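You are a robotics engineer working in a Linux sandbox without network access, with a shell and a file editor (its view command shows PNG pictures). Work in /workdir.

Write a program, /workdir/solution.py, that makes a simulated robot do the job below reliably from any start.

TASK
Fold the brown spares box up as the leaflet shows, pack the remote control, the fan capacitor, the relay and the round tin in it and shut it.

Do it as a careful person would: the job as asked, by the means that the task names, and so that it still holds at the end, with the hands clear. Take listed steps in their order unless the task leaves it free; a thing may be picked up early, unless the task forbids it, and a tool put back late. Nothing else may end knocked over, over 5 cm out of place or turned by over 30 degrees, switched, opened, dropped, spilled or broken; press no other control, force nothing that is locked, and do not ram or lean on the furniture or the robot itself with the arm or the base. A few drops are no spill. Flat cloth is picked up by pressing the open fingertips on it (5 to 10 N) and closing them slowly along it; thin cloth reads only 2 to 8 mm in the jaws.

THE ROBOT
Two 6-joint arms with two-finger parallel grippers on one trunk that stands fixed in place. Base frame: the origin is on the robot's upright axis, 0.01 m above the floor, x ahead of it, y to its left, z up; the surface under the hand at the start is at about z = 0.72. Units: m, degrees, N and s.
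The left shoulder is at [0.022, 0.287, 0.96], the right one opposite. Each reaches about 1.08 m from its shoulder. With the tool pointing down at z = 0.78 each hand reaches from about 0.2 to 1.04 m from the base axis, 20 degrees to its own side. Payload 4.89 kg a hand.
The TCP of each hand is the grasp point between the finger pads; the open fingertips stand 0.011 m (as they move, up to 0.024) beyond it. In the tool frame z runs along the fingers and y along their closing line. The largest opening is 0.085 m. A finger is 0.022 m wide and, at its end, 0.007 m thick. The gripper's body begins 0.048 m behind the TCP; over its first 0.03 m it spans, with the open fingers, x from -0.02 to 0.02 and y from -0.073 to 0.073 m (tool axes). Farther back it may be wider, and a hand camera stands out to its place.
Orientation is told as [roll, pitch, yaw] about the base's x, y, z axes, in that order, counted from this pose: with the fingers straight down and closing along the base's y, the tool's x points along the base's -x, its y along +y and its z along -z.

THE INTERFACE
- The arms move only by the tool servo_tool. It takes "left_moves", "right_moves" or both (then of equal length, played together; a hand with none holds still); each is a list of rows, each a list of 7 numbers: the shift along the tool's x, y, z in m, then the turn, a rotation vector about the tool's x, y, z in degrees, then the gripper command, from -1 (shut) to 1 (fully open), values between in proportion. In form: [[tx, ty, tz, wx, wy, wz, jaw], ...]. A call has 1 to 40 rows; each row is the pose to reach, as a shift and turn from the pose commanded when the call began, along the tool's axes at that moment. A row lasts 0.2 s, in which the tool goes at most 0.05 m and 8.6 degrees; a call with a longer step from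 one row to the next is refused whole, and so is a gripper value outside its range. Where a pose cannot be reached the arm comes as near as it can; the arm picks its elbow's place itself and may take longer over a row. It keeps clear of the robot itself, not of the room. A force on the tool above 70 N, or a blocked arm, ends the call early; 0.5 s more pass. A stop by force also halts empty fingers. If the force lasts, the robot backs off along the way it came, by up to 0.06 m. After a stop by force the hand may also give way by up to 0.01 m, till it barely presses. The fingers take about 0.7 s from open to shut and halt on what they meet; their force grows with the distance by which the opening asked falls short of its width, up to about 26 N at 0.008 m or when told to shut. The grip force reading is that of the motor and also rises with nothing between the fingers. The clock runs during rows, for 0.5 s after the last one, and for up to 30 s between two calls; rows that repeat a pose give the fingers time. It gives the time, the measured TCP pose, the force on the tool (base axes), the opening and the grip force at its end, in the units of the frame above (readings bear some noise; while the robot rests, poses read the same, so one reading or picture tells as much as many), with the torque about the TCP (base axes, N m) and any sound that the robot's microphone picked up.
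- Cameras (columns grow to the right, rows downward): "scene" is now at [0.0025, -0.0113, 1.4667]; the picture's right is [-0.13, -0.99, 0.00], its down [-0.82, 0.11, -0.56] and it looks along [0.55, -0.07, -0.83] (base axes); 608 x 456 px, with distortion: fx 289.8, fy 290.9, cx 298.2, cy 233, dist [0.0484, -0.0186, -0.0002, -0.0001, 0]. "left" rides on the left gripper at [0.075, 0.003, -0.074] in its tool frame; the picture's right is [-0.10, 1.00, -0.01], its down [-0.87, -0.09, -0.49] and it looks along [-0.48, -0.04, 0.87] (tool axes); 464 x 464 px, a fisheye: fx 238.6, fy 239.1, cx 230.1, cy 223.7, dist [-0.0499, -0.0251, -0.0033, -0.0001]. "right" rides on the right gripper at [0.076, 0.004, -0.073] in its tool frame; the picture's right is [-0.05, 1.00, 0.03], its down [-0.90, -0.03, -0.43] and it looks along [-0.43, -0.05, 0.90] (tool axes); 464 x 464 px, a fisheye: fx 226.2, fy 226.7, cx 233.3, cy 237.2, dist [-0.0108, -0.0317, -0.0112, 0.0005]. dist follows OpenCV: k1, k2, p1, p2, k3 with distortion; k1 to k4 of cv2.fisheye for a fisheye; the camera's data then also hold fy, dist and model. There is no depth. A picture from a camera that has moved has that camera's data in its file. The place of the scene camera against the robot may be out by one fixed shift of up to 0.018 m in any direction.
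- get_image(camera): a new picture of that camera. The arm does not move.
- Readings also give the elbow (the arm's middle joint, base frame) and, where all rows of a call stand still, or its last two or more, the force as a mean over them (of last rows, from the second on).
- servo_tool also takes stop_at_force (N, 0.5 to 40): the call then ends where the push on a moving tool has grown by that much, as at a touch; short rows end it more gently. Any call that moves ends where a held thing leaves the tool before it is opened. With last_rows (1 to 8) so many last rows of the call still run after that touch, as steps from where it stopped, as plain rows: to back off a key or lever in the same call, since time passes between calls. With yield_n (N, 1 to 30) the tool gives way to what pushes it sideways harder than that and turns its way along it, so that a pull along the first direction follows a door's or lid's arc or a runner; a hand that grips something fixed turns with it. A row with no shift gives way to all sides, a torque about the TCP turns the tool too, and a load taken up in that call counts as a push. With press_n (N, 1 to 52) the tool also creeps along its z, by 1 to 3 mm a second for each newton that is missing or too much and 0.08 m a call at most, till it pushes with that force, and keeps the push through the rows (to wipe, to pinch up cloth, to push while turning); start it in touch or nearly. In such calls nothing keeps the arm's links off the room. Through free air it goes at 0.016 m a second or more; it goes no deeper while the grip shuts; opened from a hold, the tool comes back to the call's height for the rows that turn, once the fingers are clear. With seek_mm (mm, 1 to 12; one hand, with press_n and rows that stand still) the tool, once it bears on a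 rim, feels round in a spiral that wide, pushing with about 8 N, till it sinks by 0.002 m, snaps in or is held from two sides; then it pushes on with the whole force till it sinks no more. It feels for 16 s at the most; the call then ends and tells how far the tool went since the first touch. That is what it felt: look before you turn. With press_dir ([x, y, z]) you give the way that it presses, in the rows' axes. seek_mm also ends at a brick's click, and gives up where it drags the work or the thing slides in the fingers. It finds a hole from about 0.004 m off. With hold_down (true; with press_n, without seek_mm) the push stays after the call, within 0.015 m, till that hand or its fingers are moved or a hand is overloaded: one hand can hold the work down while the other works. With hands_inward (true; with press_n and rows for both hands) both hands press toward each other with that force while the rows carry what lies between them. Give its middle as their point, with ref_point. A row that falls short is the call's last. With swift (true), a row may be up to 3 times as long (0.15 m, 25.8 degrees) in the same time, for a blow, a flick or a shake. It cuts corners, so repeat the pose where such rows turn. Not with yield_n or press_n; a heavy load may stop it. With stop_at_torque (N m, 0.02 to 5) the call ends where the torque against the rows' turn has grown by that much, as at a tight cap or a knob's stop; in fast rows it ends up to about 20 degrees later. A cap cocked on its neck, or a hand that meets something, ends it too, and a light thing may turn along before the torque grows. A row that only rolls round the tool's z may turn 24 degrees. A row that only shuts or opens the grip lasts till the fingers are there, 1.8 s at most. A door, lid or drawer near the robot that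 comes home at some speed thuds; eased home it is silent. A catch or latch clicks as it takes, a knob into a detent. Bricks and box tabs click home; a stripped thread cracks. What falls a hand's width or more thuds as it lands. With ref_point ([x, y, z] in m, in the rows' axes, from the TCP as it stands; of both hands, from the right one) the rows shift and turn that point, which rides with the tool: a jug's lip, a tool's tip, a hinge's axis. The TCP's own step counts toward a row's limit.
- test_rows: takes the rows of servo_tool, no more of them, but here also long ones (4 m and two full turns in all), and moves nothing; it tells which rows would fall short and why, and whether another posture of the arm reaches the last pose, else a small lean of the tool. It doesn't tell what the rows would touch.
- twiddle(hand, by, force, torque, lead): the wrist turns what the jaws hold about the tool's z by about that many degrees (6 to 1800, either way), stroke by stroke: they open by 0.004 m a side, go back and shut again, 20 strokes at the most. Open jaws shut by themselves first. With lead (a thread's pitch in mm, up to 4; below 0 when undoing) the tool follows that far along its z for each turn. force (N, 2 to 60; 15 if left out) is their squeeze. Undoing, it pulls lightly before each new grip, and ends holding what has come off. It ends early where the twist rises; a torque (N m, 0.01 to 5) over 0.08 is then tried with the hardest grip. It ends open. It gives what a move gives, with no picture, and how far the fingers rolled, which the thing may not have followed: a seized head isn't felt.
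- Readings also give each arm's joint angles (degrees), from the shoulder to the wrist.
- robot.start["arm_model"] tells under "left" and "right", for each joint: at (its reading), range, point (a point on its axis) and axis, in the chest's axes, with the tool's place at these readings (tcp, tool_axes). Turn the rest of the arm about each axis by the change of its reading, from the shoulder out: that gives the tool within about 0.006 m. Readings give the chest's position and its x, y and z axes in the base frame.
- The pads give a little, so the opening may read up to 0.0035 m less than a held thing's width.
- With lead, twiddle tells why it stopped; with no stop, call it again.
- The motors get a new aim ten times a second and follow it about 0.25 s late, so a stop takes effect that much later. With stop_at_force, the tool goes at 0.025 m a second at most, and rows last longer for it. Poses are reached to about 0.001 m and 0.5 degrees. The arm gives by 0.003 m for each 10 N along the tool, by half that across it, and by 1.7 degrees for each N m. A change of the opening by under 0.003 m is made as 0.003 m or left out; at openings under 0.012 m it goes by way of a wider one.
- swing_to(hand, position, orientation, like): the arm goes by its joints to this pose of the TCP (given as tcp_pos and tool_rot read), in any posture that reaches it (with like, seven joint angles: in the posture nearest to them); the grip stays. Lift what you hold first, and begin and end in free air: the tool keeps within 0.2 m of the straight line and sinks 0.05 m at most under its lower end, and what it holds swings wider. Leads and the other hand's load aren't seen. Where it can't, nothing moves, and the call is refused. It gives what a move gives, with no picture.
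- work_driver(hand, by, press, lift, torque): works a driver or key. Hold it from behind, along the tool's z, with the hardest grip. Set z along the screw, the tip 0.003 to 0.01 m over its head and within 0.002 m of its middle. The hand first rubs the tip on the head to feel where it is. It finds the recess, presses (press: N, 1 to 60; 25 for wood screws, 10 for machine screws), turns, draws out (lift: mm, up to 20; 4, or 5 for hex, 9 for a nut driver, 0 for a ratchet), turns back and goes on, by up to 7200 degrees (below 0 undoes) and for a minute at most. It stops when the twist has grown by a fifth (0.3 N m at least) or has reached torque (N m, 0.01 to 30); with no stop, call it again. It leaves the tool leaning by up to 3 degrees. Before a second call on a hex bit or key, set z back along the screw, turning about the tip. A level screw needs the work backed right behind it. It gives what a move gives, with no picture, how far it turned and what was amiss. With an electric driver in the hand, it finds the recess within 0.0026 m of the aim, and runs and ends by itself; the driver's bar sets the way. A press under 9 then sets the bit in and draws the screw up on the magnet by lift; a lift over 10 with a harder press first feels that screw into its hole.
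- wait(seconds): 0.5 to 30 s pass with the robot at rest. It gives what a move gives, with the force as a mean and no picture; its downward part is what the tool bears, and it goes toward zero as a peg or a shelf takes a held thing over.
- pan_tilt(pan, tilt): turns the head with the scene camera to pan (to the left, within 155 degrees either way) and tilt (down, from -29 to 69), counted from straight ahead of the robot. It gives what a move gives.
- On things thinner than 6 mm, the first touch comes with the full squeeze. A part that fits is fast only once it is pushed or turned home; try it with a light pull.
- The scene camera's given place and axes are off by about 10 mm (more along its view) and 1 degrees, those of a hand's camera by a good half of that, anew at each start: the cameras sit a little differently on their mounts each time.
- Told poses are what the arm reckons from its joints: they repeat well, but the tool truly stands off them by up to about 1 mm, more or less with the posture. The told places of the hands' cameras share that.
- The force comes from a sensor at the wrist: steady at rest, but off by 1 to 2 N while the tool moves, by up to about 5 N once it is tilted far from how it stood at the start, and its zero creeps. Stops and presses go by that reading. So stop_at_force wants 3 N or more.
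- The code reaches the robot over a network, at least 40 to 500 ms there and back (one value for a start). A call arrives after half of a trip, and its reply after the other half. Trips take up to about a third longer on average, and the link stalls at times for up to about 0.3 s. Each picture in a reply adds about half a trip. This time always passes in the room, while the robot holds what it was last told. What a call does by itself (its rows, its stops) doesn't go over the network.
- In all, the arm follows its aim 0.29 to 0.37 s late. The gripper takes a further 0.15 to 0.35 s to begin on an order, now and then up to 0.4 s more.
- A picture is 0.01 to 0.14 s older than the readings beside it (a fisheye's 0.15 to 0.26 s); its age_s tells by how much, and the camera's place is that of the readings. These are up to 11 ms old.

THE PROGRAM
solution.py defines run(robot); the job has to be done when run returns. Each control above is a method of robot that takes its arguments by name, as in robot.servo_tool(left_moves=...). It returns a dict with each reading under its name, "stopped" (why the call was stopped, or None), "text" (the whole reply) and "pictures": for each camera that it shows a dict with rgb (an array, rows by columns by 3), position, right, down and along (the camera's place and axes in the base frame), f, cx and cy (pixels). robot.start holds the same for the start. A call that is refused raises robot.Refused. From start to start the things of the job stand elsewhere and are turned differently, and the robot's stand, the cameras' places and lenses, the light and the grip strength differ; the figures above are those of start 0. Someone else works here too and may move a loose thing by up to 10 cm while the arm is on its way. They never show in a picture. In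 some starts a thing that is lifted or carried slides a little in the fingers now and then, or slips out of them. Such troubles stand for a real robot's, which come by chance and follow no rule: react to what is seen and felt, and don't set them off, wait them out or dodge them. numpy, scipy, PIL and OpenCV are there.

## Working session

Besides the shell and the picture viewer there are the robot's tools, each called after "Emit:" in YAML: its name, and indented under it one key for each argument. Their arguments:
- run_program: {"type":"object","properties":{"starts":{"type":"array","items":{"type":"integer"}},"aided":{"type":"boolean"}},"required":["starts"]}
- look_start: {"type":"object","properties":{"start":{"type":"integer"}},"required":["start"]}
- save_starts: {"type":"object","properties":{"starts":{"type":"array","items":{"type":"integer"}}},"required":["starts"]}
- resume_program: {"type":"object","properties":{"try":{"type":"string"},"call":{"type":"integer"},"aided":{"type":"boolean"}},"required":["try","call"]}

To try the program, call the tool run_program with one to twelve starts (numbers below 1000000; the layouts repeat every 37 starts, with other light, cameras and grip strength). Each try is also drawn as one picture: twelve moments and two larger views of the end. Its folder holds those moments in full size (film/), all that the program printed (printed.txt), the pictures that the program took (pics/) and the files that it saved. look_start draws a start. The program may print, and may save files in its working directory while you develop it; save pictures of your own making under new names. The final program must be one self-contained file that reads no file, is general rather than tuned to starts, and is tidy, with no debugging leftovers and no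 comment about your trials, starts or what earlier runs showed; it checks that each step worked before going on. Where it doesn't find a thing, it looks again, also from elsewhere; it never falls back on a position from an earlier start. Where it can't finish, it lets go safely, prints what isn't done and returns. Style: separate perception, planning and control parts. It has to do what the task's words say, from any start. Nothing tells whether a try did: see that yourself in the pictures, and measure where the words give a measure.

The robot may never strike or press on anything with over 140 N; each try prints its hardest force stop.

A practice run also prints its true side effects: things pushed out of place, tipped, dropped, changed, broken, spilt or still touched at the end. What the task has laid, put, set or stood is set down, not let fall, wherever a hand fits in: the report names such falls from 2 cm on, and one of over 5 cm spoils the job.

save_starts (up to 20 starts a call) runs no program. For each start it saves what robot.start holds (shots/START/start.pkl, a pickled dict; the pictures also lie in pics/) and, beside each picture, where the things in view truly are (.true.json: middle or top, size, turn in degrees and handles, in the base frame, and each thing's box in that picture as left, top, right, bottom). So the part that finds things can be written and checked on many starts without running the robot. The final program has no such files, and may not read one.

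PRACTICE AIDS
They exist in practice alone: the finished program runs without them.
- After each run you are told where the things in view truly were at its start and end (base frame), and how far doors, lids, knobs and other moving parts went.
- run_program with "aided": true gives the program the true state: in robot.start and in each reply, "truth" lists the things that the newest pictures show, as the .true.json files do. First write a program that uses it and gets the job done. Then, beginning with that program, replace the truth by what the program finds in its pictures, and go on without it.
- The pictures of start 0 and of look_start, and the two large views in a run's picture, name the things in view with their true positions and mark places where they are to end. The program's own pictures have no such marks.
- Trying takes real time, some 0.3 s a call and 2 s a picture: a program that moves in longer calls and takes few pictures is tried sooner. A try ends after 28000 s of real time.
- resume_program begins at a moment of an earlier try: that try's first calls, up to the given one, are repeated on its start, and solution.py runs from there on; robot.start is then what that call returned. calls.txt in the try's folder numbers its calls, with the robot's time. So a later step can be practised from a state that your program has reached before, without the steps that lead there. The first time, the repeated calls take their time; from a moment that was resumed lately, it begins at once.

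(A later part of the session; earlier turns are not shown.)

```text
truly, parts that move: brown spares box back wall turns from 90 (shut) to 0 (open) degrees: -0 at the start, -1.5 to 90.5 on the way, 87.6 at the end; brown spares box left back ear turns from 90 (shut) to 0 (open) degrees: 0 at the start, -24.1 to 158.6 on the way, 89.5 at the end; brown spares box left side turns from 90 (shut) to 0 (open) degrees: -0 at the start, -0 to 144.8 on the way, 89.4 at the end; brown spares box left lid wing turns from 90 (shut) to 0 (open) degrees: 0 at the start, -0.2 to 152.1 on the way, 89.1 at the end; brown spares box lid turns from 90 (shut) to 0 (open) degrees: 0 at the start, -1 to 92.5 on the way, 92.5 at the end; brown spares box right back ear turns from 90 (shut) to 0 (open) degrees: 0 at the start, -24 to 157.2 on the way, 89.5 at the end; brown spares box front wall turns from 90 (shut) to 0 (open) degrees: -0 at the start, -0 to 91.5 on the way, 89.5 at the end; brown spares box left front ear turns from 90 (shut) to 0 (open) degrees: -0 at the start, -24.1 to 147 on the way, 89.6 at the end
pack the remote control: the item slipped out of the fingers
The box is packed and shut.

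start 245: the program ran to its end; ended at 1042 s after 473 calls; force stops 0; side effects: none; picture: runs/077_start245/film.png
truly, at the start (base frame, m): brown spares box middle [0.733, 0.051, 0.725], turned -39.0 degrees; remote control middle [0.556, -0.273, 0.737], turned 37.0 degrees; brown spares box inside top [0.734, 0.053, 0.727], turned -39.0 degrees; fan capacitor middle [0.632, -0.349, 0.737], turned 178.0 degrees; relay middle [0.639, -0.205, 0.738], turned -24.0 degrees; round tin middle [0.629, -0.284, 0.737], turned -96.0 degrees; brown spares box left side middle [0.638, 0.13, 0.725], turned to 0.0 degrees (shut 90.0, open 0.0); brown spares box left back ear middle [0.7, 0.205, 0.725], turned to 0.0 degrees (shut 90.0, open 0.0); brown spares box left front ear middle [0.576, 0.054, 0.725], turned to -0.0 degrees (shut 90.0, open 0.0); brown spares box back wall middle [0.796, 0.127, 0.725], turned to -0.0 degrees (shut 90.0, open 0.0); brown spares box front wall middle [0.671, -0.025, 0.725], turned to -0.0 degrees (shut 90.0, open 0.0); blue picking tray middle [0.584, -0.283, 0.73], turned 178.0 degrees; brown spares box left lid wing middle [0.77, 0.273, 0.725], turned to 0.0 degrees (shut 90.0, open 0.0); brown spares box wall top middle [0.652, -0.048, 0.725], turned to -0.0 degrees (shut 90.0, open 0.0); brown spares box lid middle [0.855, 0.199, 0.725], turned to 0.0 degrees (shut 90.0, open 0.0); brown spares box inner wall middle [0.633, -0.07, 0.725], turned to -0.0 degrees (shut 90.0, open 0.0)
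truly, at the end (base frame, m): brown spares box middle [0.733, 0.049, 0.725], turned 5.0 degrees; remote control middle [0.732, 0.086, 0.735], turned 95.0 degrees; brown spares box inside top [0.732, 0.051, 0.727], turned 5.0 degrees; fan capacitor middle [0.738, 0.024, 0.736], turned -177.0 degrees; relay middle [0.678, 0.022, 0.737], turned -86.0 degrees; round tin middle [0.793, 0.032, 0.736], turned -76.0 degrees; blue picking tray middle [0.584, -0.283, 0.73], turned 178.0 degrees; brown spares box right back ear middle [0.794, 0.123, 0.752], turned to 89.5 degrees (shut 90.0, open 0.0); brown spares box left side middle [0.636, 0.041, 0.752], turned to 89.4 degrees (shut 90.0, open 0.0); brown spares box left lid wing middle [0.641, 0.046, 0.758], turned to 89.9 degrees (shut 90.0, open 0.0); brown spares box back wall middle [0.727, 0.122, 0.752], turned to 87.6 degrees (shut 90.0, open 0.0); brown spares box wall top middle [0.738, -0.019, 0.778], turned to 84.7 degrees (shut 90.0, open 0.0); brown spares box right lid wing middle [0.822, 0.061, 0.758], turned to 94.5 degrees (shut 90.0, open 0.0); brown spares box right side middle [0.829, 0.057, 0.752], turned to 89.4 degrees (shut 90.0, open 0.0); blue shirt middle [1.251, 0.302, 0.771], its own corners (two of the hem, then the upper outer ends) [[1.196, 0.226, 0.731], [1.244, 0.323, 0.729], [1.296, 0.157, 0.739], [1.161, 0.289, 0.728]], the middle of its top edge [1.348, 0.365, 0.732], 12% lying open; brown spares box front wall middle [0.739, -0.022, 0.752], turned to 89.5 degrees (shut 90.0, open 0.0)
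truly, parts that move: brown spares box left side turns from 90 (shut) to 0 (open) degrees: 0 at the start, 0 to 145.3 on the way, 89.4 at the end; brown spares box left back ear turns from 90 (shut) to 0 (open) degrees: 0 at the start, -25.2 to 157.1 on the way, 89.5 at the end; brown spares box left front ear turns from 90 (shut) to 0 (open) degrees: -0 at the start, -25.3 to 144.6 on the way, 89.6 at the end; brown spares box back wall turns from 90 (shut) to 0 (open) degrees: -0 at the start, -1.5 to 90.5 on the way, 87.6 at the end; brown spares box front wall turns from 90 (shut) to 0 (open) degrees: -0 at the start, -0 to 93.1 on the way, 89.5 at the end; brown spares box left lid wing turns from 90 (shut) to 0 (open) degrees: 0 at the start, -0.1 to 153.4 on the way, 89.9 at the end; brown spares box wall top turns from 90 (shut) to 0 (open) degrees: -0 at the start, -0.7 to 89.9 on the way, 84.7 at the end; brown spares box lid turns from 90 (shut) to 0 (open) degrees: 0 at the start, -1.1 to 92.8 on the way, 92.8 at the end
The box is packed and shut.

start 246: the program ran to its end; ended at 1216 s after 498 calls; force stops 0; side effects: none; picture: runs/077_start246/film.png
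truly, at the start (base frame, m): brown spares box middle [0.756, 0.2, 0.739], turned -48.0 degrees; remote control middle [0.555, -0.108, 0.75], turned 156.0 degrees; brown spares box inside top [0.757, 0.201, 0.74], turned -48.0 degrees; fan capacitor middle [0.532, -0.02, 0.751], turned -92.0 degrees; relay middle [0.472, -0.054, 0.751], turned -6.0 degrees; round tin middle [0.478, -0.133, 0.75], turned -175.0 degrees; brown spares box left front ear middle [0.601, 0.225, 0.739], turned to -0.0 degrees (shut 90.0, open 0.0); brown spares box left side middle [0.673, 0.291, 0.739], turned to 0.0 degrees (shut 90.0, open 0.0); blue picking tray middle [0.518, -0.092, 0.743], turned -24.0 degrees; brown spares box wall top middle [0.661, 0.113, 0.739], turned to -0.0 degrees (shut 90.0, open 0.0); brown spares box front wall middle [0.683, 0.134, 0.739], turned to -0.0 degrees (shut 90.0, open 0.0); brown spares box inner wall middle [0.639, 0.094, 0.739], turned to -0.0 degrees (shut 90.0, open 0.0); box leaflet middle [0.94, -0.099, 0.87], turned -144.0 degrees; brown spares box left back ear middle [0.745, 0.356, 0.739], turned to 0.0 degrees (shut 90.0, open 0.0); brown spares box back wall middle [0.828, 0.266, 0.739], turned to -0.0 degrees (shut 90.0, open 0.0); brown spares box right front ear middle [0.767, 0.043, 0.739], turned to -0.0 degrees (shut 90.0, open 0.0)
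truly, at the end (base frame, m): brown spares box middle [0.74, 0.187, 0.739], turned -3.0 degrees; remote control middle [0.744, 0.224, 0.75], turned 87.0 degrees; brown spares box inside top [0.74, 0.188, 0.74], turned -3.0 degrees; fan capacitor middle [0.743, 0.17, 0.751], turned -3.0 degrees; relay middle [0.683, 0.164, 0.75], turned -93.0 degrees; round tin middle [0.803, 0.163, 0.75], turned -147.0 degrees; blue picking tray middle [0.518, -0.092, 0.743], turned -24.0 degrees; brown spares box right back ear middle [0.811, 0.252, 0.766], turned to 89.5 degrees (shut 90.0, open 0.0); brown spares box left side middle [0.643, 0.191, 0.765], turned to 89.4 degrees (shut 90.0, open 0.0); brown spares box left lid wing middle [0.649, 0.195, 0.771], turned to 91.7 degrees (shut 90.0, open 0.0); brown spares box back wall middle [0.743, 0.259, 0.765], turned to 87.6 degrees (shut 90.0, open 0.0); brown spares box wall top middle [0.737, 0.118, 0.792], turned to 83.2 degrees (shut 90.0, open 0.0); brown spares box right lid wing middle [0.831, 0.186, 0.771], turned to 93.0 degrees (shut 90.0, open 0.0); brown spares box front wall middle [0.737, 0.115, 0.765], turned to 89.5 degrees (shut 90.0, open 0.0); brown spares box inner wall middle [0.737, 0.122, 0.766], turned to 96.0 degrees (shut 90.0, open 0.0); brown spares box lid flap middle [0.737, 0.126, 0.769], turned to 87.0 degrees (shut 90.0, open 0.0)
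truly, parts that move: brown spares box left front ear turns from 90 (shut) to 0 (open) degrees: -0 at the start, -26.5 to 146.9 on the way, 89.6 at the end; brown spares box left side turns from 90 (shut) to 0 (open) degrees: 0 at the start, 0 to 145.7 on the way, 89.4 at the end; brown spares box wall top turns from 90 (shut) to 0 (open) degrees: -0 at the start, -0 to 89.6 on the way, 83.2 at the end; brown spares box front wall turns from 90 (shut) to 0 (open) degrees: -0 at the start, -0 to 92.7 on the way, 89.5 at the end; brown spares box inner wall turns from 90 (shut) to 0 (open) degrees: -0 at the start, -0 to 120.6 on the way, 96 at the end; brown spares box left back ear turns from 90 (shut) to 0 (open) degrees: 0 at the start, -26.5 to 157.4 on the way, 89.5 at the end; brown spares box back wall turns from 90 (shut) to 0 (open) degrees: -0 at the start, -1.6 to 90.5 on the way, 87.6 at the end; brown spares box right front ear turns from 90 (shut) to 0 (open) degrees: -0 at the start, -24.4 to 144.5 on the way, 89.6 at the end
The box is packed and shut.

start 247: the program ran to its end; ended at 1163 s after 518 calls; force stops 0; side effects: none; picture: runs/077_start247/film.png
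truly, at the start (base frame, m): brown spares box middle [0.766, 0.051, 0.726], turned -35.0 degrees; remote control middle [0.57, -0.245, 0.737], turned 112.0 degrees; brown spares box inside top [0.767, 0.052, 0.727], turned -35.0 degrees; fan capacitor middle [0.571, -0.124, 0.739], turned 139.0 degrees; relay middle [0.546, -0.191, 0.74], turned -172.0 degrees; round tin middle [0.49, -0.206, 0.737], turned 94.0 degrees; brown spares box left side middle [0.665, 0.122, 0.726], turned to 0.0 degrees (shut 90.0, open 0.0); brown spares box left front ear middle [0.609, 0.042, 0.726], turned to -0.0 degrees (shut 90.0, open 0.0); brown spares box left back ear middle [0.722, 0.202, 0.726], turned to 0.0 degrees (shut 90.0, open 0.0); blue picking tray middle [0.567, -0.202, 0.73], turned -50.0 degrees; brown spares box front wall middle [0.709, -0.029, 0.726], turned to -0.0 degrees (shut 90.0, open 0.0); brown spares box back wall middle [0.823, 0.131, 0.726], turned to -0.0 degrees (shut 90.0, open 0.0); brown spares box left lid wing middle [0.787, 0.274, 0.726], turned to 0.0 degrees (shut 90.0, open 0.0); brown spares box wall top middle [0.692, -0.054, 0.726], turned to -0.0 degrees (shut 90.0, open 0.0); brown spares box inner wall middle [0.675, -0.078, 0.726], turned to -0.0 degrees (shut 90.0, open 0.0); brown spares box lid middle [0.876, 0.207, 0.726], turned to 0.0 degrees (shut 90.0, open 0.0)
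truly, at the end (base frame, m): brown spares box middle [0.764, 0.055, 0.726], turned 10.0 degrees; remote control middle [0.756, 0.09, 0.736], turned 100.0 degrees; brown spares box inside top [0.764, 0.056, 0.727], turned 10.0 degrees; fan capacitor middle [0.773, 0.029, 0.738], turned -170.0 degrees; relay middle [0.712, 0.022, 0.739], turned -80.0 degrees; round tin middle [0.827, 0.043, 0.737], turned 104.0 degrees; blue picking tray middle [0.567, -0.202, 0.73], turned -50.0 degrees; brown spares box right back ear middle [0.819, 0.134, 0.753], turned to 89.5 degrees (shut 90.0, open 0.0); brown spares box left side middle [0.669, 0.038, 0.753], turned to 89.4 degrees (shut 90.0, open 0.0); brown spares box left lid wing middle [0.673, 0.043, 0.758], turned to 90.9 degrees (shut 90.0, open 0.0); brown spares box back wall middle [0.752, 0.126, 0.753], turned to 87.6 degrees (shut 90.0, open 0.0); brown spares box wall top middle [0.776, -0.013, 0.779], turned to 83.3 degrees (shut 90.0, open 0.0); brown spares box right lid wing middle [0.853, 0.074, 0.758], turned to 92.9 degrees (shut 90.0, open 0.0); brown spares box right side middle [0.86, 0.071, 0.753], turned to 89.4 degrees (shut 90.0, open 0.0); brown spares box front wall middle [0.776, -0.016, 0.753], turned to 89.5 degrees (shut 90.0, open 0.0); brown spares box inner wall middle [0.775, -0.009, 0.754], turned to 95.8 degrees (shut 90.0, open 0.0)
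truly, parts that move: brown spares box left side turns from 90 (shut) to 0 (open) degrees: 0 at the start, 0 to 145.3 on the way, 89.4 at the end; brown spares box left front ear turns from 90 (shut) to 0 (open) degrees: -0 at the start, -25.3 to 145.5 on the way, 89.6 at the end; brown spares box left back ear turns from 90 (shut) to 0 (open) degrees: 0 at the start, -25.3 to 157 on the way, 89.6 at the end; brown spares box front wall turns from 90 (shut) to 0 (open) degrees: -0 at the start, -0 to 92 on the way, 89.5 at the end; brown spares box back wall turns from 90 (shut) to 0 (open) degrees: -0 at the start, -1.5 to 90.5 on the way, 87.6 at the end; brown spares box left lid wing turns from 90 (shut) to 0 (open) degrees: 0 at the start, 0 to 155 on the way, 90.9 at the end; brown spares box wall top turns from 90 (shut) to 0 (open) degrees: -0 at the start, -0 to 89.3 on the way, 83.3 at the end; brown spares box inner wall turns from 90 (shut) to 0 (open) degrees: -0 at the start, -0 to 120.7 on the way, 95.8 at the end
The box is packed and shut.

start 248: the program ran to its end; ended at 1176 s after 482 calls; force stops 0; side effects: none; picture: runs/077_start248/film.png
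truly, at the start (base frame, m): brown spares box middle [0.527, 0.258, 0.733], turned -8.0 degrees; remote control middle [0.662, -0.234, 0.745], turned 153.0 degrees; brown spares box inside top [0.527, 0.26, 0.735], turned -8.0 degrees; fan capacitor middle [0.614, -0.138, 0.745], turned -26.0 degrees; relay middle [0.597, -0.21, 0.747], turned 162.0 degrees; round tin middle [0.566, -0.252, 0.744], turned -146.0 degrees; brown spares box front wall middle [0.514, 0.161, 0.733], turned to -0.0 degrees (shut 90.0, open 0.0); brown spares box wall top middle [0.51, 0.131, 0.733], turned to -0.0 degrees (shut 90.0, open 0.0); brown spares box inner wall middle [0.506, 0.102, 0.733], turned to -0.0 degrees (shut 90.0, open 0.0); brown spares box right front ear middle [0.636, 0.145, 0.733], turned to -0.0 degrees (shut 90.0, open 0.0); brown spares box right side middle [0.649, 0.242, 0.733], turned to 0.0 degrees (shut 90.0, open 0.0); brown spares box left front ear middle [0.392, 0.178, 0.733], turned to -0.0 degrees (shut 90.0, open 0.0); brown spares box left side middle [0.405, 0.275, 0.733], turned to 0.0 degrees (shut 90.0, open 0.0); brown spares box back wall middle [0.54, 0.355, 0.733], turned to -0.0 degrees (shut 90.0, open 0.0); brown spares box right back ear middle [0.662, 0.338, 0.733], turned to 0.0 degrees (shut 90.0, open 0.0); brown spares box left back ear middle [0.418, 0.371, 0.733], turned to 0.0 degrees (shut 90.0, open 0.0)
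truly, at the end (base frame, m): brown spares box middle [0.528, 0.258, 0.733], turned 7.0 degrees; remote control middle [0.526, 0.295, 0.744], turned -83.0 degrees; brown spares box inside top [0.528, 0.259, 0.735], turned 7.0 degrees; fan capacitor middle [0.534, 0.24, 0.744], turned 8.0 degrees; relay middle [0.473, 0.228, 0.746], turned -82.0 degrees; round tin middle [0.592, 0.243, 0.744], turned -93.0 degrees; blue shirt middle [0.733, 0.731, 0.78], its own corners (two of the hem, then the upper outer ends) [[0.747, 0.638, 0.739], [0.713, 0.741, 0.738], [0.867, 0.659, 0.748], [0.678, 0.659, 0.737]], the middle of its top edge [0.758, 0.844, 0.741], 12% lying open; blue picking tray middle [0.621, -0.207, 0.737], turned -30.0 degrees; washing basket middle [0.755, 0.741, 0.777], turned 4.0 degrees; brown spares box wall top middle [0.537, 0.19, 0.787], turned to 82.7 degrees (shut 90.0, open 0.0); brown spares box back wall middle [0.519, 0.33, 0.76], turned to 87.7 degrees (shut 90.0, open 0.0); brown spares box right back ear middle [0.586, 0.334, 0.76], turned to 89.6 degrees (shut 90.0, open 0.0); brown spares box front wall middle [0.537, 0.186, 0.76], turned to 89.5 degrees (shut 90.0, open 0.0); brown spares box inner wall middle [0.537, 0.194, 0.761], turned to 96.5 degrees (shut 90.0, open 0.0); brown spares box left back ear middle [0.453, 0.317, 0.76], turned to 89.6 degrees (shut 90.0, open 0.0); brown spares box lid flap middle [0.536, 0.198, 0.761], turned to 86.0 degrees (shut 90.0, open 0.0)
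truly, parts that move: brown spares box front wall turns from 90 (shut) to 0 (open) degrees: -0 at the start, -0 to 92.7 on the way, 89.5 at the end; brown spares box wall top turns from 90 (shut) to 0 (open) degrees: -0 at the start, -0.5 to 87.3 on the way, 82.7 at the end; brown spares box inner wall turns from 90 (shut) to 0 (open) degrees: -0 at the start, -0 to 121 on the way, 96.5 at the end; brown spares box right front ear turns from 90 (shut) to 0 (open) degrees: -0 at the start, -23.5 to 148 on the way, 89.6 at the end; brown spares box right side turns from 90 (shut) to 0 (open) degrees: 0 at the start, 0 to 144.6 on the way, 89.5 at the end; brown spares box left front ear turns from 90 (shut) to 0 (open) degrees: -0 at the start, -27.9 to 142.8 on the way, 89.6 at the end; brown spares box left side turns from 90 (shut) to 0 (open) degrees: 0 at the start, 0 to 146.2 on the way, 89.5 at the end; brown spares box back wall turns from 90 (shut) to 0 (open) degrees: -0 at the start, -1.5 to 90.5 on the way, 87.7 at the end
The box is packed and shut.

start 249: the program ran to its end; ended at 1200 s after 498 calls; force stops 0; side effects: none; picture: runs/077_start249/film.png
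truly, at the start (base frame, m): brown spares box middle [0.642, 0.061, 0.73], turned -20.0 degrees; remote control middle [0.451, -0.198, 0.742], turned 125.0 degrees; brown spares box inside top [0.642, 0.063, 0.732], turned -20.0 degrees; fan capacitor middle [0.413, -0.099, 0.743], turned 146.0 degrees; relay middle [0.363, -0.153, 0.744], turned 96.0 degrees; round tin middle [0.319, -0.216, 0.742], turned -100.0 degrees; brown spares box left side middle [0.526, 0.102, 0.73], turned to 0.0 degrees (shut 90.0, open 0.0); brown spares box left back ear middle [0.558, 0.194, 0.73], turned to 0.0 degrees (shut 90.0, open 0.0); brown spares box back wall middle [0.674, 0.154, 0.73], turned to -0.0 degrees (shut 90.0, open 0.0); brown spares box left front ear middle [0.493, 0.01, 0.73], turned to -0.0 degrees (shut 90.0, open 0.0); brown spares box left lid wing middle [0.601, 0.282, 0.73], turned to 0.0 degrees (shut 90.0, open 0.0); brown spares box front wall middle [0.609, -0.031, 0.73], turned to -0.0 degrees (shut 90.0, open 0.0); brown spares box lid middle [0.705, 0.242, 0.73], turned to 0.0 degrees (shut 90.0, open 0.0); brown spares box wall top middle [0.599, -0.059, 0.73], turned to -0.0 degrees (shut 90.0, open 0.0); brown spares box inner wall middle [0.589, -0.087, 0.73], turned to -0.0 degrees (shut 90.0, open 0.0); brown spares box right side middle [0.758, 0.02, 0.73], turned to 0.0 degrees (shut 90.0, open 0.0)
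truly, at the end (base frame, m): brown spares box middle [0.634, 0.043, 0.73], turned -4.0 degrees; remote control middle [0.637, 0.079, 0.741], turned 85.0 degrees; brown spares box inside top [0.634, 0.044, 0.732], turned -4.0 degrees; fan capacitor middle [0.635, 0.016, 0.742], turned 175.0 degrees; relay middle [0.569, 0.025, 0.743], turned 86.0 degrees; round tin middle [0.692, 0.016, 0.741], turned -60.0 degrees; blue picking tray middle [0.403, -0.19, 0.735], turned -43.0 degrees; brown spares box wall top middle [0.629, -0.026, 0.784], turned to 85.8 degrees (shut 90.0, open 0.0); brown spares box front wall middle [0.629, -0.029, 0.757], turned to 89.5 degrees (shut 90.0, open 0.0); brown spares box inner wall middle [0.629, -0.022, 0.758], turned to 93.4 degrees (shut 90.0, open 0.0); brown spares box lid flap middle [0.629, -0.017, 0.76], turned to 86.9 degrees (shut 90.0, open 0.0); brown spares box left side middle [0.538, 0.05, 0.757], turned to 89.4 degrees (shut 90.0, open 0.0); brown spares box left lid wing middle [0.543, 0.054, 0.763], turned to 92.1 degrees (shut 90.0, open 0.0); brown spares box back wall middle [0.64, 0.115, 0.757], turned to 87.6 degrees (shut 90.0, open 0.0); brown spares box right back ear middle [0.706, 0.106, 0.757], turned to 89.5 degrees (shut 90.0, open 0.0); brown spares box left back ear middle [0.572, 0.116, 0.757], turned to 89.5 degrees (shut 90.0, open 0.0)
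truly, parts that move: brown spares box left side turns from 90 (shut) to 0 (open) degrees: 0 at the start, 0 to 145.4 on the way, 89.4 at the end; brown spares box left back ear turns from 90 (shut) to 0 (open) degrees: 0 at the start, -25.7 to 158.2 on the way, 89.5 at the end; brown spares box back wall turns from 90 (shut) to 0 (open) degrees: -0 at the start, -1.5 to 90.5 on the way, 87.6 at the end; brown spares box left front ear turns from 90 (shut) to 0 (open) degrees: -0 at the start, -25.7 to 145.3 on the way, 89.6 at the end; brown spares box left lid wing turns from 90 (shut) to 0 (open) degrees: 0 at the start, 0 to 156.6 on the way, 92.1 at the end; brown spares box front wall turns from 90 (shut) to 0 (open) degrees: -0 at the start, -0 to 91.8 on the way, 89.5 at the end; brown spares box lid turns from 90 (shut) to 0 (open) degrees: 0 at the start, -1.3 to 92.9 on the way, 92.9 at the end; brown spares box wall top turns from 90 (shut) to 0 (open) degrees: -0 at the start, -0.5 to 90.8 on the way, 85.8 at the end
The box is packed and shut.

start 250: the program ran to its end; ended at 1123 s after 501 calls; force stops 0; side effects: none; picture: runs/077_start250/film.png
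truly, at the start (base frame, m): brown spares box middle [0.765, 0.179, 0.735], turned -45.0 degrees; remote control middle [0.527, -0.057, 0.745], turned -115.0 degrees; brown spares box inside top [0.766, 0.18, 0.736], turned -45.0 degrees; fan capacitor middle [0.432, -0.073, 0.747], turned 81.0 degrees; relay middle [0.494, -0.15, 0.748], turned 18.0 degrees; round tin middle [0.574, -0.174, 0.746], turned 91.0 degrees; brown spares box left side middle [0.677, 0.265, 0.735], turned to 0.0 degrees (shut 90.0, open 0.0); brown spares box left front ear middle [0.609, 0.196, 0.735], turned to -0.0 degrees (shut 90.0, open 0.0); brown spares box left back ear middle [0.745, 0.335, 0.735], turned to 0.0 degrees (shut 90.0, open 0.0); blue picking tray middle [0.522, -0.104, 0.739], turned 54.0 degrees; brown spares box left lid wing middle [0.821, 0.396, 0.735], turned to 0.0 degrees (shut 90.0, open 0.0); brown spares box front wall middle [0.696, 0.109, 0.735], turned to -0.0 degrees (shut 90.0, open 0.0); brown spares box back wall middle [0.834, 0.249, 0.735], turned to -0.0 degrees (shut 90.0, open 0.0); brown spares box wall top middle [0.675, 0.088, 0.735], turned to -0.0 degrees (shut 90.0, open 0.0); brown spares box inner wall middle [0.654, 0.067, 0.735], turned to 0.0 degrees (shut 90.0, open 0.0); box leaflet middle [0.946, -0.134, 0.866], turned -145.0 degrees
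truly, at the end (base frame, m): brown spares box middle [0.764, 0.178, 0.735], turned -14.0 degrees; remote control middle [0.776, 0.213, 0.745], turned -104.0 degrees; brown spares box inside top [0.765, 0.18, 0.736], turned -14.0 degrees; fan capacitor middle [0.761, 0.149, 0.746], turned 166.0 degrees; relay middle [0.698, 0.173, 0.748], turned 76.0 degrees; round tin middle [0.818, 0.142, 0.745], turned 91.0 degrees; blue picking tray middle [0.522, -0.104, 0.739], turned 54.0 degrees; brown spares box right back ear middle [0.847, 0.228, 0.761], turned to 89.5 degrees (shut 90.0, open 0.0); brown spares box back wall middle [0.782, 0.249, 0.761], turned to 87.7 degrees (shut 90.0, open 0.0); brown spares box left back ear middle [0.716, 0.261, 0.761], turned to 89.5 degrees (shut 90.0, open 0.0); brown spares box wall top middle [0.747, 0.112, 0.788], turned to 82.4 degrees (shut 90.0, open 0.0); brown spares box left side middle [0.671, 0.202, 0.761], turned to 89.4 degrees (shut 90.0, open 0.0); brown spares box lid middle [0.766, 0.185, 0.787], turned to 93.0 degrees (shut 90.0, open 0.0); brown spares box left lid wing middle [0.677, 0.205, 0.767], turned to 91.7 degrees (shut 90.0, open 0.0); brown spares box front wall middle [0.747, 0.109, 0.761], turned to 89.5 degrees (shut 90.0, open 0.0); brown spares box inner wall middle [0.748, 0.116, 0.762], turned to 96.8 degrees (shut 90.0, open 0.0)
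truly, parts that move: brown spares box left side turns from 90 (shut) to 0 (open) degrees: 0 at the start, 0 to 144.4 on the way, 89.4 at the end; brown spares box left front ear turns from 90 (shut) to 0 (open) degrees: -0 at the start, -22.9 to 148.5 on the way, 89.6 at the end; brown spares box left back ear turns from 90 (shut) to 0 (open) degrees: 0 at the start, -22.8 to 158.7 on the way, 89.5 at the end; brown spares box left lid wing turns from 90 (shut) to 0 (open) degrees: 0 at the start, 0 to 156.4 on the way, 91.7 at the end; brown spares box front wall turns from 90 (shut) to 0 (open) degrees: -0 at the start, -0 to 93.1 on the way, 89.5 at the end; brown spares box back wall turns from 90 (shut) to 0 (open) degrees: -0 at the start, -1.6 to 90.5 on the way, 87.7 at the end; brown spares box wall top turns from 90 (shut) to 0 (open) degrees: -0 at the start, -0 to 89.8 on the way, 82.4 at the end; brown spares box inner wall turns from 90 (shut) to 0 (open) degrees: 0 at the start, 0 to 121.7 on the way, 96.8 at the end
The box is packed and shut.

start 251: the program ran to its end; ended at 1095 s after 500 calls; force stops 0; side effects: none; picture: runs/077_start251/film.png
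truly, at the start (base frame, m): brown spares box middle [0.753, -0.035, 0.738], turned -46.0 degrees; remote control middle [0.513, -0.252, 0.75], turned 132.0 degrees; brown spares box inside top [0.755, -0.034, 0.739], turned -46.0 degrees; fan capacitor middle [0.542, -0.326, 0.751], turned 147.0 degrees; relay middle [0.579, -0.27, 0.751], turned -83.0 degrees; round tin middle [0.635, -0.222, 0.749], turned 172.0 degrees; brown spares box left side middle [0.668, 0.053, 0.738], turned to 0.0 degrees (shut 90.0, open 0.0); brown spares box left back ear middle [0.738, 0.121, 0.738], turned to 0.0 degrees (shut 90.0, open 0.0); brown spares box left front ear middle [0.598, -0.015, 0.738], turned to -0.0 degrees (shut 90.0, open 0.0); brown spares box left lid wing middle [0.815, 0.18, 0.738], turned to 0.0 degrees (shut 90.0, open 0.0); brown spares box back wall middle [0.824, 0.033, 0.738], turned to -0.0 degrees (shut 90.0, open 0.0); brown spares box front wall middle [0.683, -0.104, 0.738], turned to -0.0 degrees (shut 90.0, open 0.0); blue picking tray middle [0.557, -0.272, 0.742], turned 143.0 degrees; brown spares box wall top middle [0.661, -0.125, 0.738], turned to -0.0 degrees (shut 90.0, open 0.0); brown spares box lid middle [0.891, 0.098, 0.738], turned to 0.0 degrees (shut 90.0, open 0.0); brown spares box inner wall middle [0.64, -0.145, 0.738], turned to -0.0 degrees (shut 90.0, open 0.0)
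truly, at the end (base frame, m): brown spares box middle [0.726, -0.039, 0.738], turned 14.0 degrees; remote control middle [0.719, -0.005, 0.749], turned 104.0 degrees; brown spares box inside top [0.726, -0.037, 0.739], turned 14.0 degrees; fan capacitor middle [0.737, -0.064, 0.75], turned -166.0 degrees; relay middle [0.677, -0.075, 0.75], turned -76.0 degrees; round tin middle [0.794, -0.045, 0.748], turned -175.0 degrees; blue picking tray middle [0.557, -0.272, 0.742], turned 143.0 degrees; brown spares box left side middle [0.632, -0.062, 0.765], turned to 89.3 degrees (shut 90.0, open 0.0); brown spares box left lid wing middle [0.637, -0.056, 0.771], turned to 92.4 degrees (shut 90.0, open 0.0); brown spares box right back ear middle [0.775, 0.044, 0.765], turned to 89.5 degrees (shut 90.0, open 0.0); brown spares box right lid wing middle [0.813, -0.013, 0.771], turned to 93.1 degrees (shut 90.0, open 0.0); brown spares box wall top middle [0.742, -0.105, 0.791], turned to 82.5 degrees (shut 90.0, open 0.0); brown spares box right side middle [0.82, -0.016, 0.765], turned to 89.3 degrees (shut 90.0, open 0.0); brown spares box back wall middle [0.709, 0.032, 0.765], turned to 87.6 degrees (shut 90.0, open 0.0); brown spares box left back ear middle [0.644, 0.012, 0.765], turned to 89.5 degrees (shut 90.0, open 0.0); brown spares box lid flap middle [0.74, -0.097, 0.768], turned to 87.1 degrees (shut 90.0, open 0.0)
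truly, parts that move: brown spares box left side turns from 90 (shut) to 0 (open) degrees: 0 at the start, 0 to 145.4 on the way, 89.3 at the end; brown spares box left back ear turns from 90 (shut) to 0 (open) degrees: 0 at the start, -25.7 to 160 on the way, 89.5 at the end; brown spares box left front ear turns from 90 (shut) to 0 (open) degrees: -0 at the start, -25.7 to 143.7 on the way, 89.6 at the end; brown spares box left lid wing turns from 90 (shut) to 0 (open) degrees: 0 at the start, 0 to 157.6 on the way, 92.4 at the end; brown spares box back wall turns from 90 (shut) to 0 (open) degrees: -0 at the start, -1.5 to 90.5 on the way, 87.6 at the end; brown spares box front wall turns from 90 (shut) to 0 (open) degrees: -0 at the start, -0 to 92.4 on the way, 89.5 at the end; brown spares box wall top turns from 90 (shut) to 0 (open) degrees: -0 at the start, -0 to 90.1 on the way, 82.5 at the end; brown spares box lid turns from 90 (shut) to 0 (open) degrees: 0 at the start, -1.6 to 92.6 on the way, 92.6 at the end
The box is packed and shut.

start 252: the program ran to its end; ended at 1284 s after 548 calls; force stops 0; side effects: none; picture: runs/077_start252/film.png
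truly, at the start (base frame, m): brown spares box middle [0.758, 0.235, 0.732], turned -35.0 degrees; remote control middle [0.493, -0.119, 0.743], turned 49.0 degrees; brown spares box inside top [0.759, 0.237, 0.733], turned -35.0 degrees; fan capacitor middle [0.575, -0.097, 0.744], turned -4.0 degrees; relay middle [0.539, -0.038, 0.745], turned -168.0 degrees; round tin middle [0.483, -0.03, 0.744], turned -19.0 degrees; blue picking tray middle [0.511, -0.078, 0.736], turned -130.0 degrees; brown spares box left front ear middle [0.601, 0.227, 0.732], turned to -0.0 degrees (shut 90.0, open 0.0); brown spares box left side middle [0.657, 0.306, 0.732], turned to -0.0 degrees (shut 90.0, open 0.0); brown spares box front wall middle [0.701, 0.155, 0.732], turned to -0.0 degrees (shut 90.0, open 0.0); brown spares box wall top middle [0.684, 0.131, 0.732], turned to -0.0 degrees (shut 90.0, open 0.0); brown spares box right front ear middle [0.802, 0.084, 0.732], turned to -0.0 degrees (shut 90.0, open 0.0); brown spares box inner wall middle [0.667, 0.107, 0.732], turned to 0.0 degrees (shut 90.0, open 0.0); brown spares box left back ear middle [0.714, 0.386, 0.732], turned to 0.0 degrees (shut 90.0, open 0.0); brown spares box back wall middle [0.814, 0.315, 0.732], turned to -0.0 degrees (shut 90.0, open 0.0); brown spares box left lid wing middle [0.779, 0.459, 0.732], turned to 0.0 degrees (shut 90.0, open 0.0)
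truly, at the end (base frame, m): brown spares box middle [0.74, 0.248, 0.732], turned 9.0 degrees; remote control middle [0.736, 0.286, 0.742], turned 100.0 degrees; brown spares box inside top [0.74, 0.25, 0.733], turned 9.0 degrees; fan capacitor middle [0.746, 0.232, 0.743], turned 9.0 degrees; relay middle [0.69, 0.218, 0.744], turned -81.0 degrees; round tin middle [0.802, 0.235, 0.743], turned 3.0 degrees; blue picking tray middle [0.511, -0.078, 0.736], turned -130.0 degrees; brown spares box right back ear middle [0.797, 0.326, 0.758], turned to 89.5 degrees (shut 90.0, open 0.0); brown spares box left side middle [0.645, 0.234, 0.758], turned to 89.3 degrees (shut 90.0, open 0.0); brown spares box left lid wing middle [0.65, 0.238, 0.765], turned to 92.5 degrees (shut 90.0, open 0.0); brown spares box back wall middle [0.729, 0.32, 0.758], turned to 87.6 degrees (shut 90.0, open 0.0); brown spares box wall top middle [0.751, 0.18, 0.785], turned to 83.4 degrees (shut 90.0, open 0.0); brown spares box right lid wing middle [0.83, 0.266, 0.765], turned to 93.7 degrees (shut 90.0, open 0.0); brown spares box right side middle [0.836, 0.263, 0.758], turned to 89.3 degrees (shut 90.0, open 0.0); brown spares box front wall middle [0.751, 0.177, 0.758], turned to 89.5 degrees (shut 90.0, open 0.0); brown spares box lid flap middle [0.749, 0.189, 0.763], turned to 87.5 degrees (shut 90.0, open 0.0)
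truly, parts that move: brown spares box left front ear turns from 90 (shut) to 0 (open) degrees: -0 at the start, -22.7 to 145.3 on the way, 89.6 at the end; brown spares box left side turns from 90 (shut) to 0 (open) degrees: -0 at the start, -0 to 144.3 on the way, 89.3 at the end; brown spares box front wall turns from 90 (shut) to 0 (open) degrees: -0 at the start, -0 to 93.3 on the way, 89.5 at the end; brown spares box wall top turns from 90 (shut) to 0 (open) degrees: -0 at the start, -0.3 to 89.2 on the way, 83.4 at the end; brown spares box right front ear turns from 90 (shut) to 0 (open) degrees: -0 at the start, -26.1 to 143.2 on the way, 89.6 at the end; brown spares box inner wall turns from 90 (shut) to 0 (open) degrees: 0 at the start, 0 to 121.3 on the way, 95.8 at the end; brown spares box left back ear turns from 90 (shut) to 0 (open) degrees: 0 at the start, -22.6 to 160.2 on the way, 89.5 at the end; brown spares box back wall turns from 90 (shut) to 0 (open) degrees: -0 at the start, -1.5 to 90.5 on the way, 87.6 at the end
fold up the left side: the fold isn't seen to have stayed
The box is packed and shut.

start 253: the program ran to its end; ended at 1139 s after 510 calls; force stops 0; side effects: none; picture: runs/077_start253/film.png
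truly, at the start (base frame, m): brown spares box middle [0.682, -0.024, 0.733], turned -38.0 degrees; remote control middle [0.541, -0.353, 0.745], turned 47.0 degrees; brown spares box inside top [0.683, -0.022, 0.735], turned -38.0 degrees; fan capacitor middle [0.628, -0.332, 0.746], turned 138.0 degrees; relay middle [0.573, -0.317, 0.747], turned 65.0 degrees; round tin middle [0.532, -0.269, 0.745], turned -33.0 degrees; brown spares box left side middle [0.584, 0.051, 0.733], turned to -0.0 degrees (shut 90.0, open 0.0); brown spares box left front ear middle [0.525, -0.026, 0.733], turned to -0.0 degrees (shut 90.0, open 0.0); brown spares box left back ear middle [0.644, 0.129, 0.733], turned to 0.0 degrees (shut 90.0, open 0.0); brown spares box front wall middle [0.622, -0.102, 0.733], turned to -0.0 degrees (shut 90.0, open 0.0); brown spares box back wall middle [0.742, 0.054, 0.733], turned to -0.0 degrees (shut 90.0, open 0.0); brown spares box wall top middle [0.603, -0.125, 0.733], turned to -0.0 degrees (shut 90.0, open 0.0); blue picking tray middle [0.553, -0.339, 0.738], turned -124.0 degrees; brown spares box inner wall middle [0.586, -0.149, 0.733], turned to -0.0 degrees (shut 90.0, open 0.0); brown spares box left lid wing middle [0.712, 0.199, 0.733], turned to 0.0 degrees (shut 90.0, open 0.0); brown spares box lid middle [0.798, 0.128, 0.733], turned to -0.0 degrees (shut 90.0, open 0.0)
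truly, at the end (base frame, m): brown spares box middle [0.709, -0.021, 0.733], turned 7.0 degrees; remote control middle [0.703, 0.014, 0.743], turned 97.0 degrees; brown spares box inside top [0.709, -0.019, 0.735], turned 7.0 degrees; fan capacitor middle [0.717, -0.048, 0.745], turned -173.0 degrees; relay middle [0.653, -0.052, 0.746], turned 97.0 degrees; round tin middle [0.774, -0.035, 0.744], turned -11.0 degrees; blue picking tray middle [0.553, -0.339, 0.738], turned -124.0 degrees; brown spares box right back ear middle [0.768, 0.055, 0.76], turned to 89.5 degrees (shut 90.0, open 0.0); brown spares box back wall middle [0.7, 0.051, 0.76], turned to 87.6 degrees (shut 90.0, open 0.0); brown spares box right lid wing middle [0.799, -0.006, 0.767], turned to 94.3 degrees (shut 90.0, open 0.0); brown spares box left side middle [0.613, -0.033, 0.76], turned to 89.2 degrees (shut 90.0, open 0.0); brown spares box left lid wing middle [0.62, -0.028, 0.767], turned to 96.0 degrees (shut 90.0, open 0.0); brown spares box right side middle [0.805, -0.009, 0.76], turned to 89.2 degrees (shut 90.0, open 0.0); brown spares box lid middle [0.708, -0.014, 0.787], turned to 91.7 degrees (shut 90.0, open 0.0); brown spares box left back ear middle [0.634, 0.039, 0.76], turned to 89.5 degrees (shut 90.0, open 0.0); brown spares box wall top middle [0.718, -0.089, 0.786], turned to 85.0 degrees (shut 90.0, open 0.0)
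truly, parts that move: brown spares box left side turns from 90 (shut) to 0 (open) degrees: -0 at the start, -0 to 145.8 on the way, 89.2 at the end; brown spares box left front ear turns from 90 (shut) to 0 (open) degrees: -0 at the start, -26.8 to 144 on the way, 89.6 at the end; brown spares box left back ear turns from 90 (shut) to 0 (open) degrees: 0 at the start, -26.8 to 159.8 on the way, 89.5 at the end; brown spares box front wall turns from 90 (shut) to 0 (open) degrees: -0 at the start, -0 to 93 on the way, 89.5 at the end; brown spares box back wall turns from 90 (shut) to 0 (open) degrees: -0 at the start, -1.5 to 90.5 on the way, 87.6 at the end; brown spares box wall top turns from 90 (shut) to 0 (open) degrees: -0 at the start, -0.7 to 90.4 on the way, 85 at the end; brown spares box inner wall turns from 90 (shut) to 0 (open) degrees: -0 at the start, -0 to 120.7 on the way, 94.2 at the end; brown spares box left lid wing turns from 90 (shut) to 0 (open) degrees: 0 at the start, -0.4 to 163.9 on the way, 96 at the end
pack the fan capacitor: the fan capacitor isn't where it was
The box is packed and shut.
```

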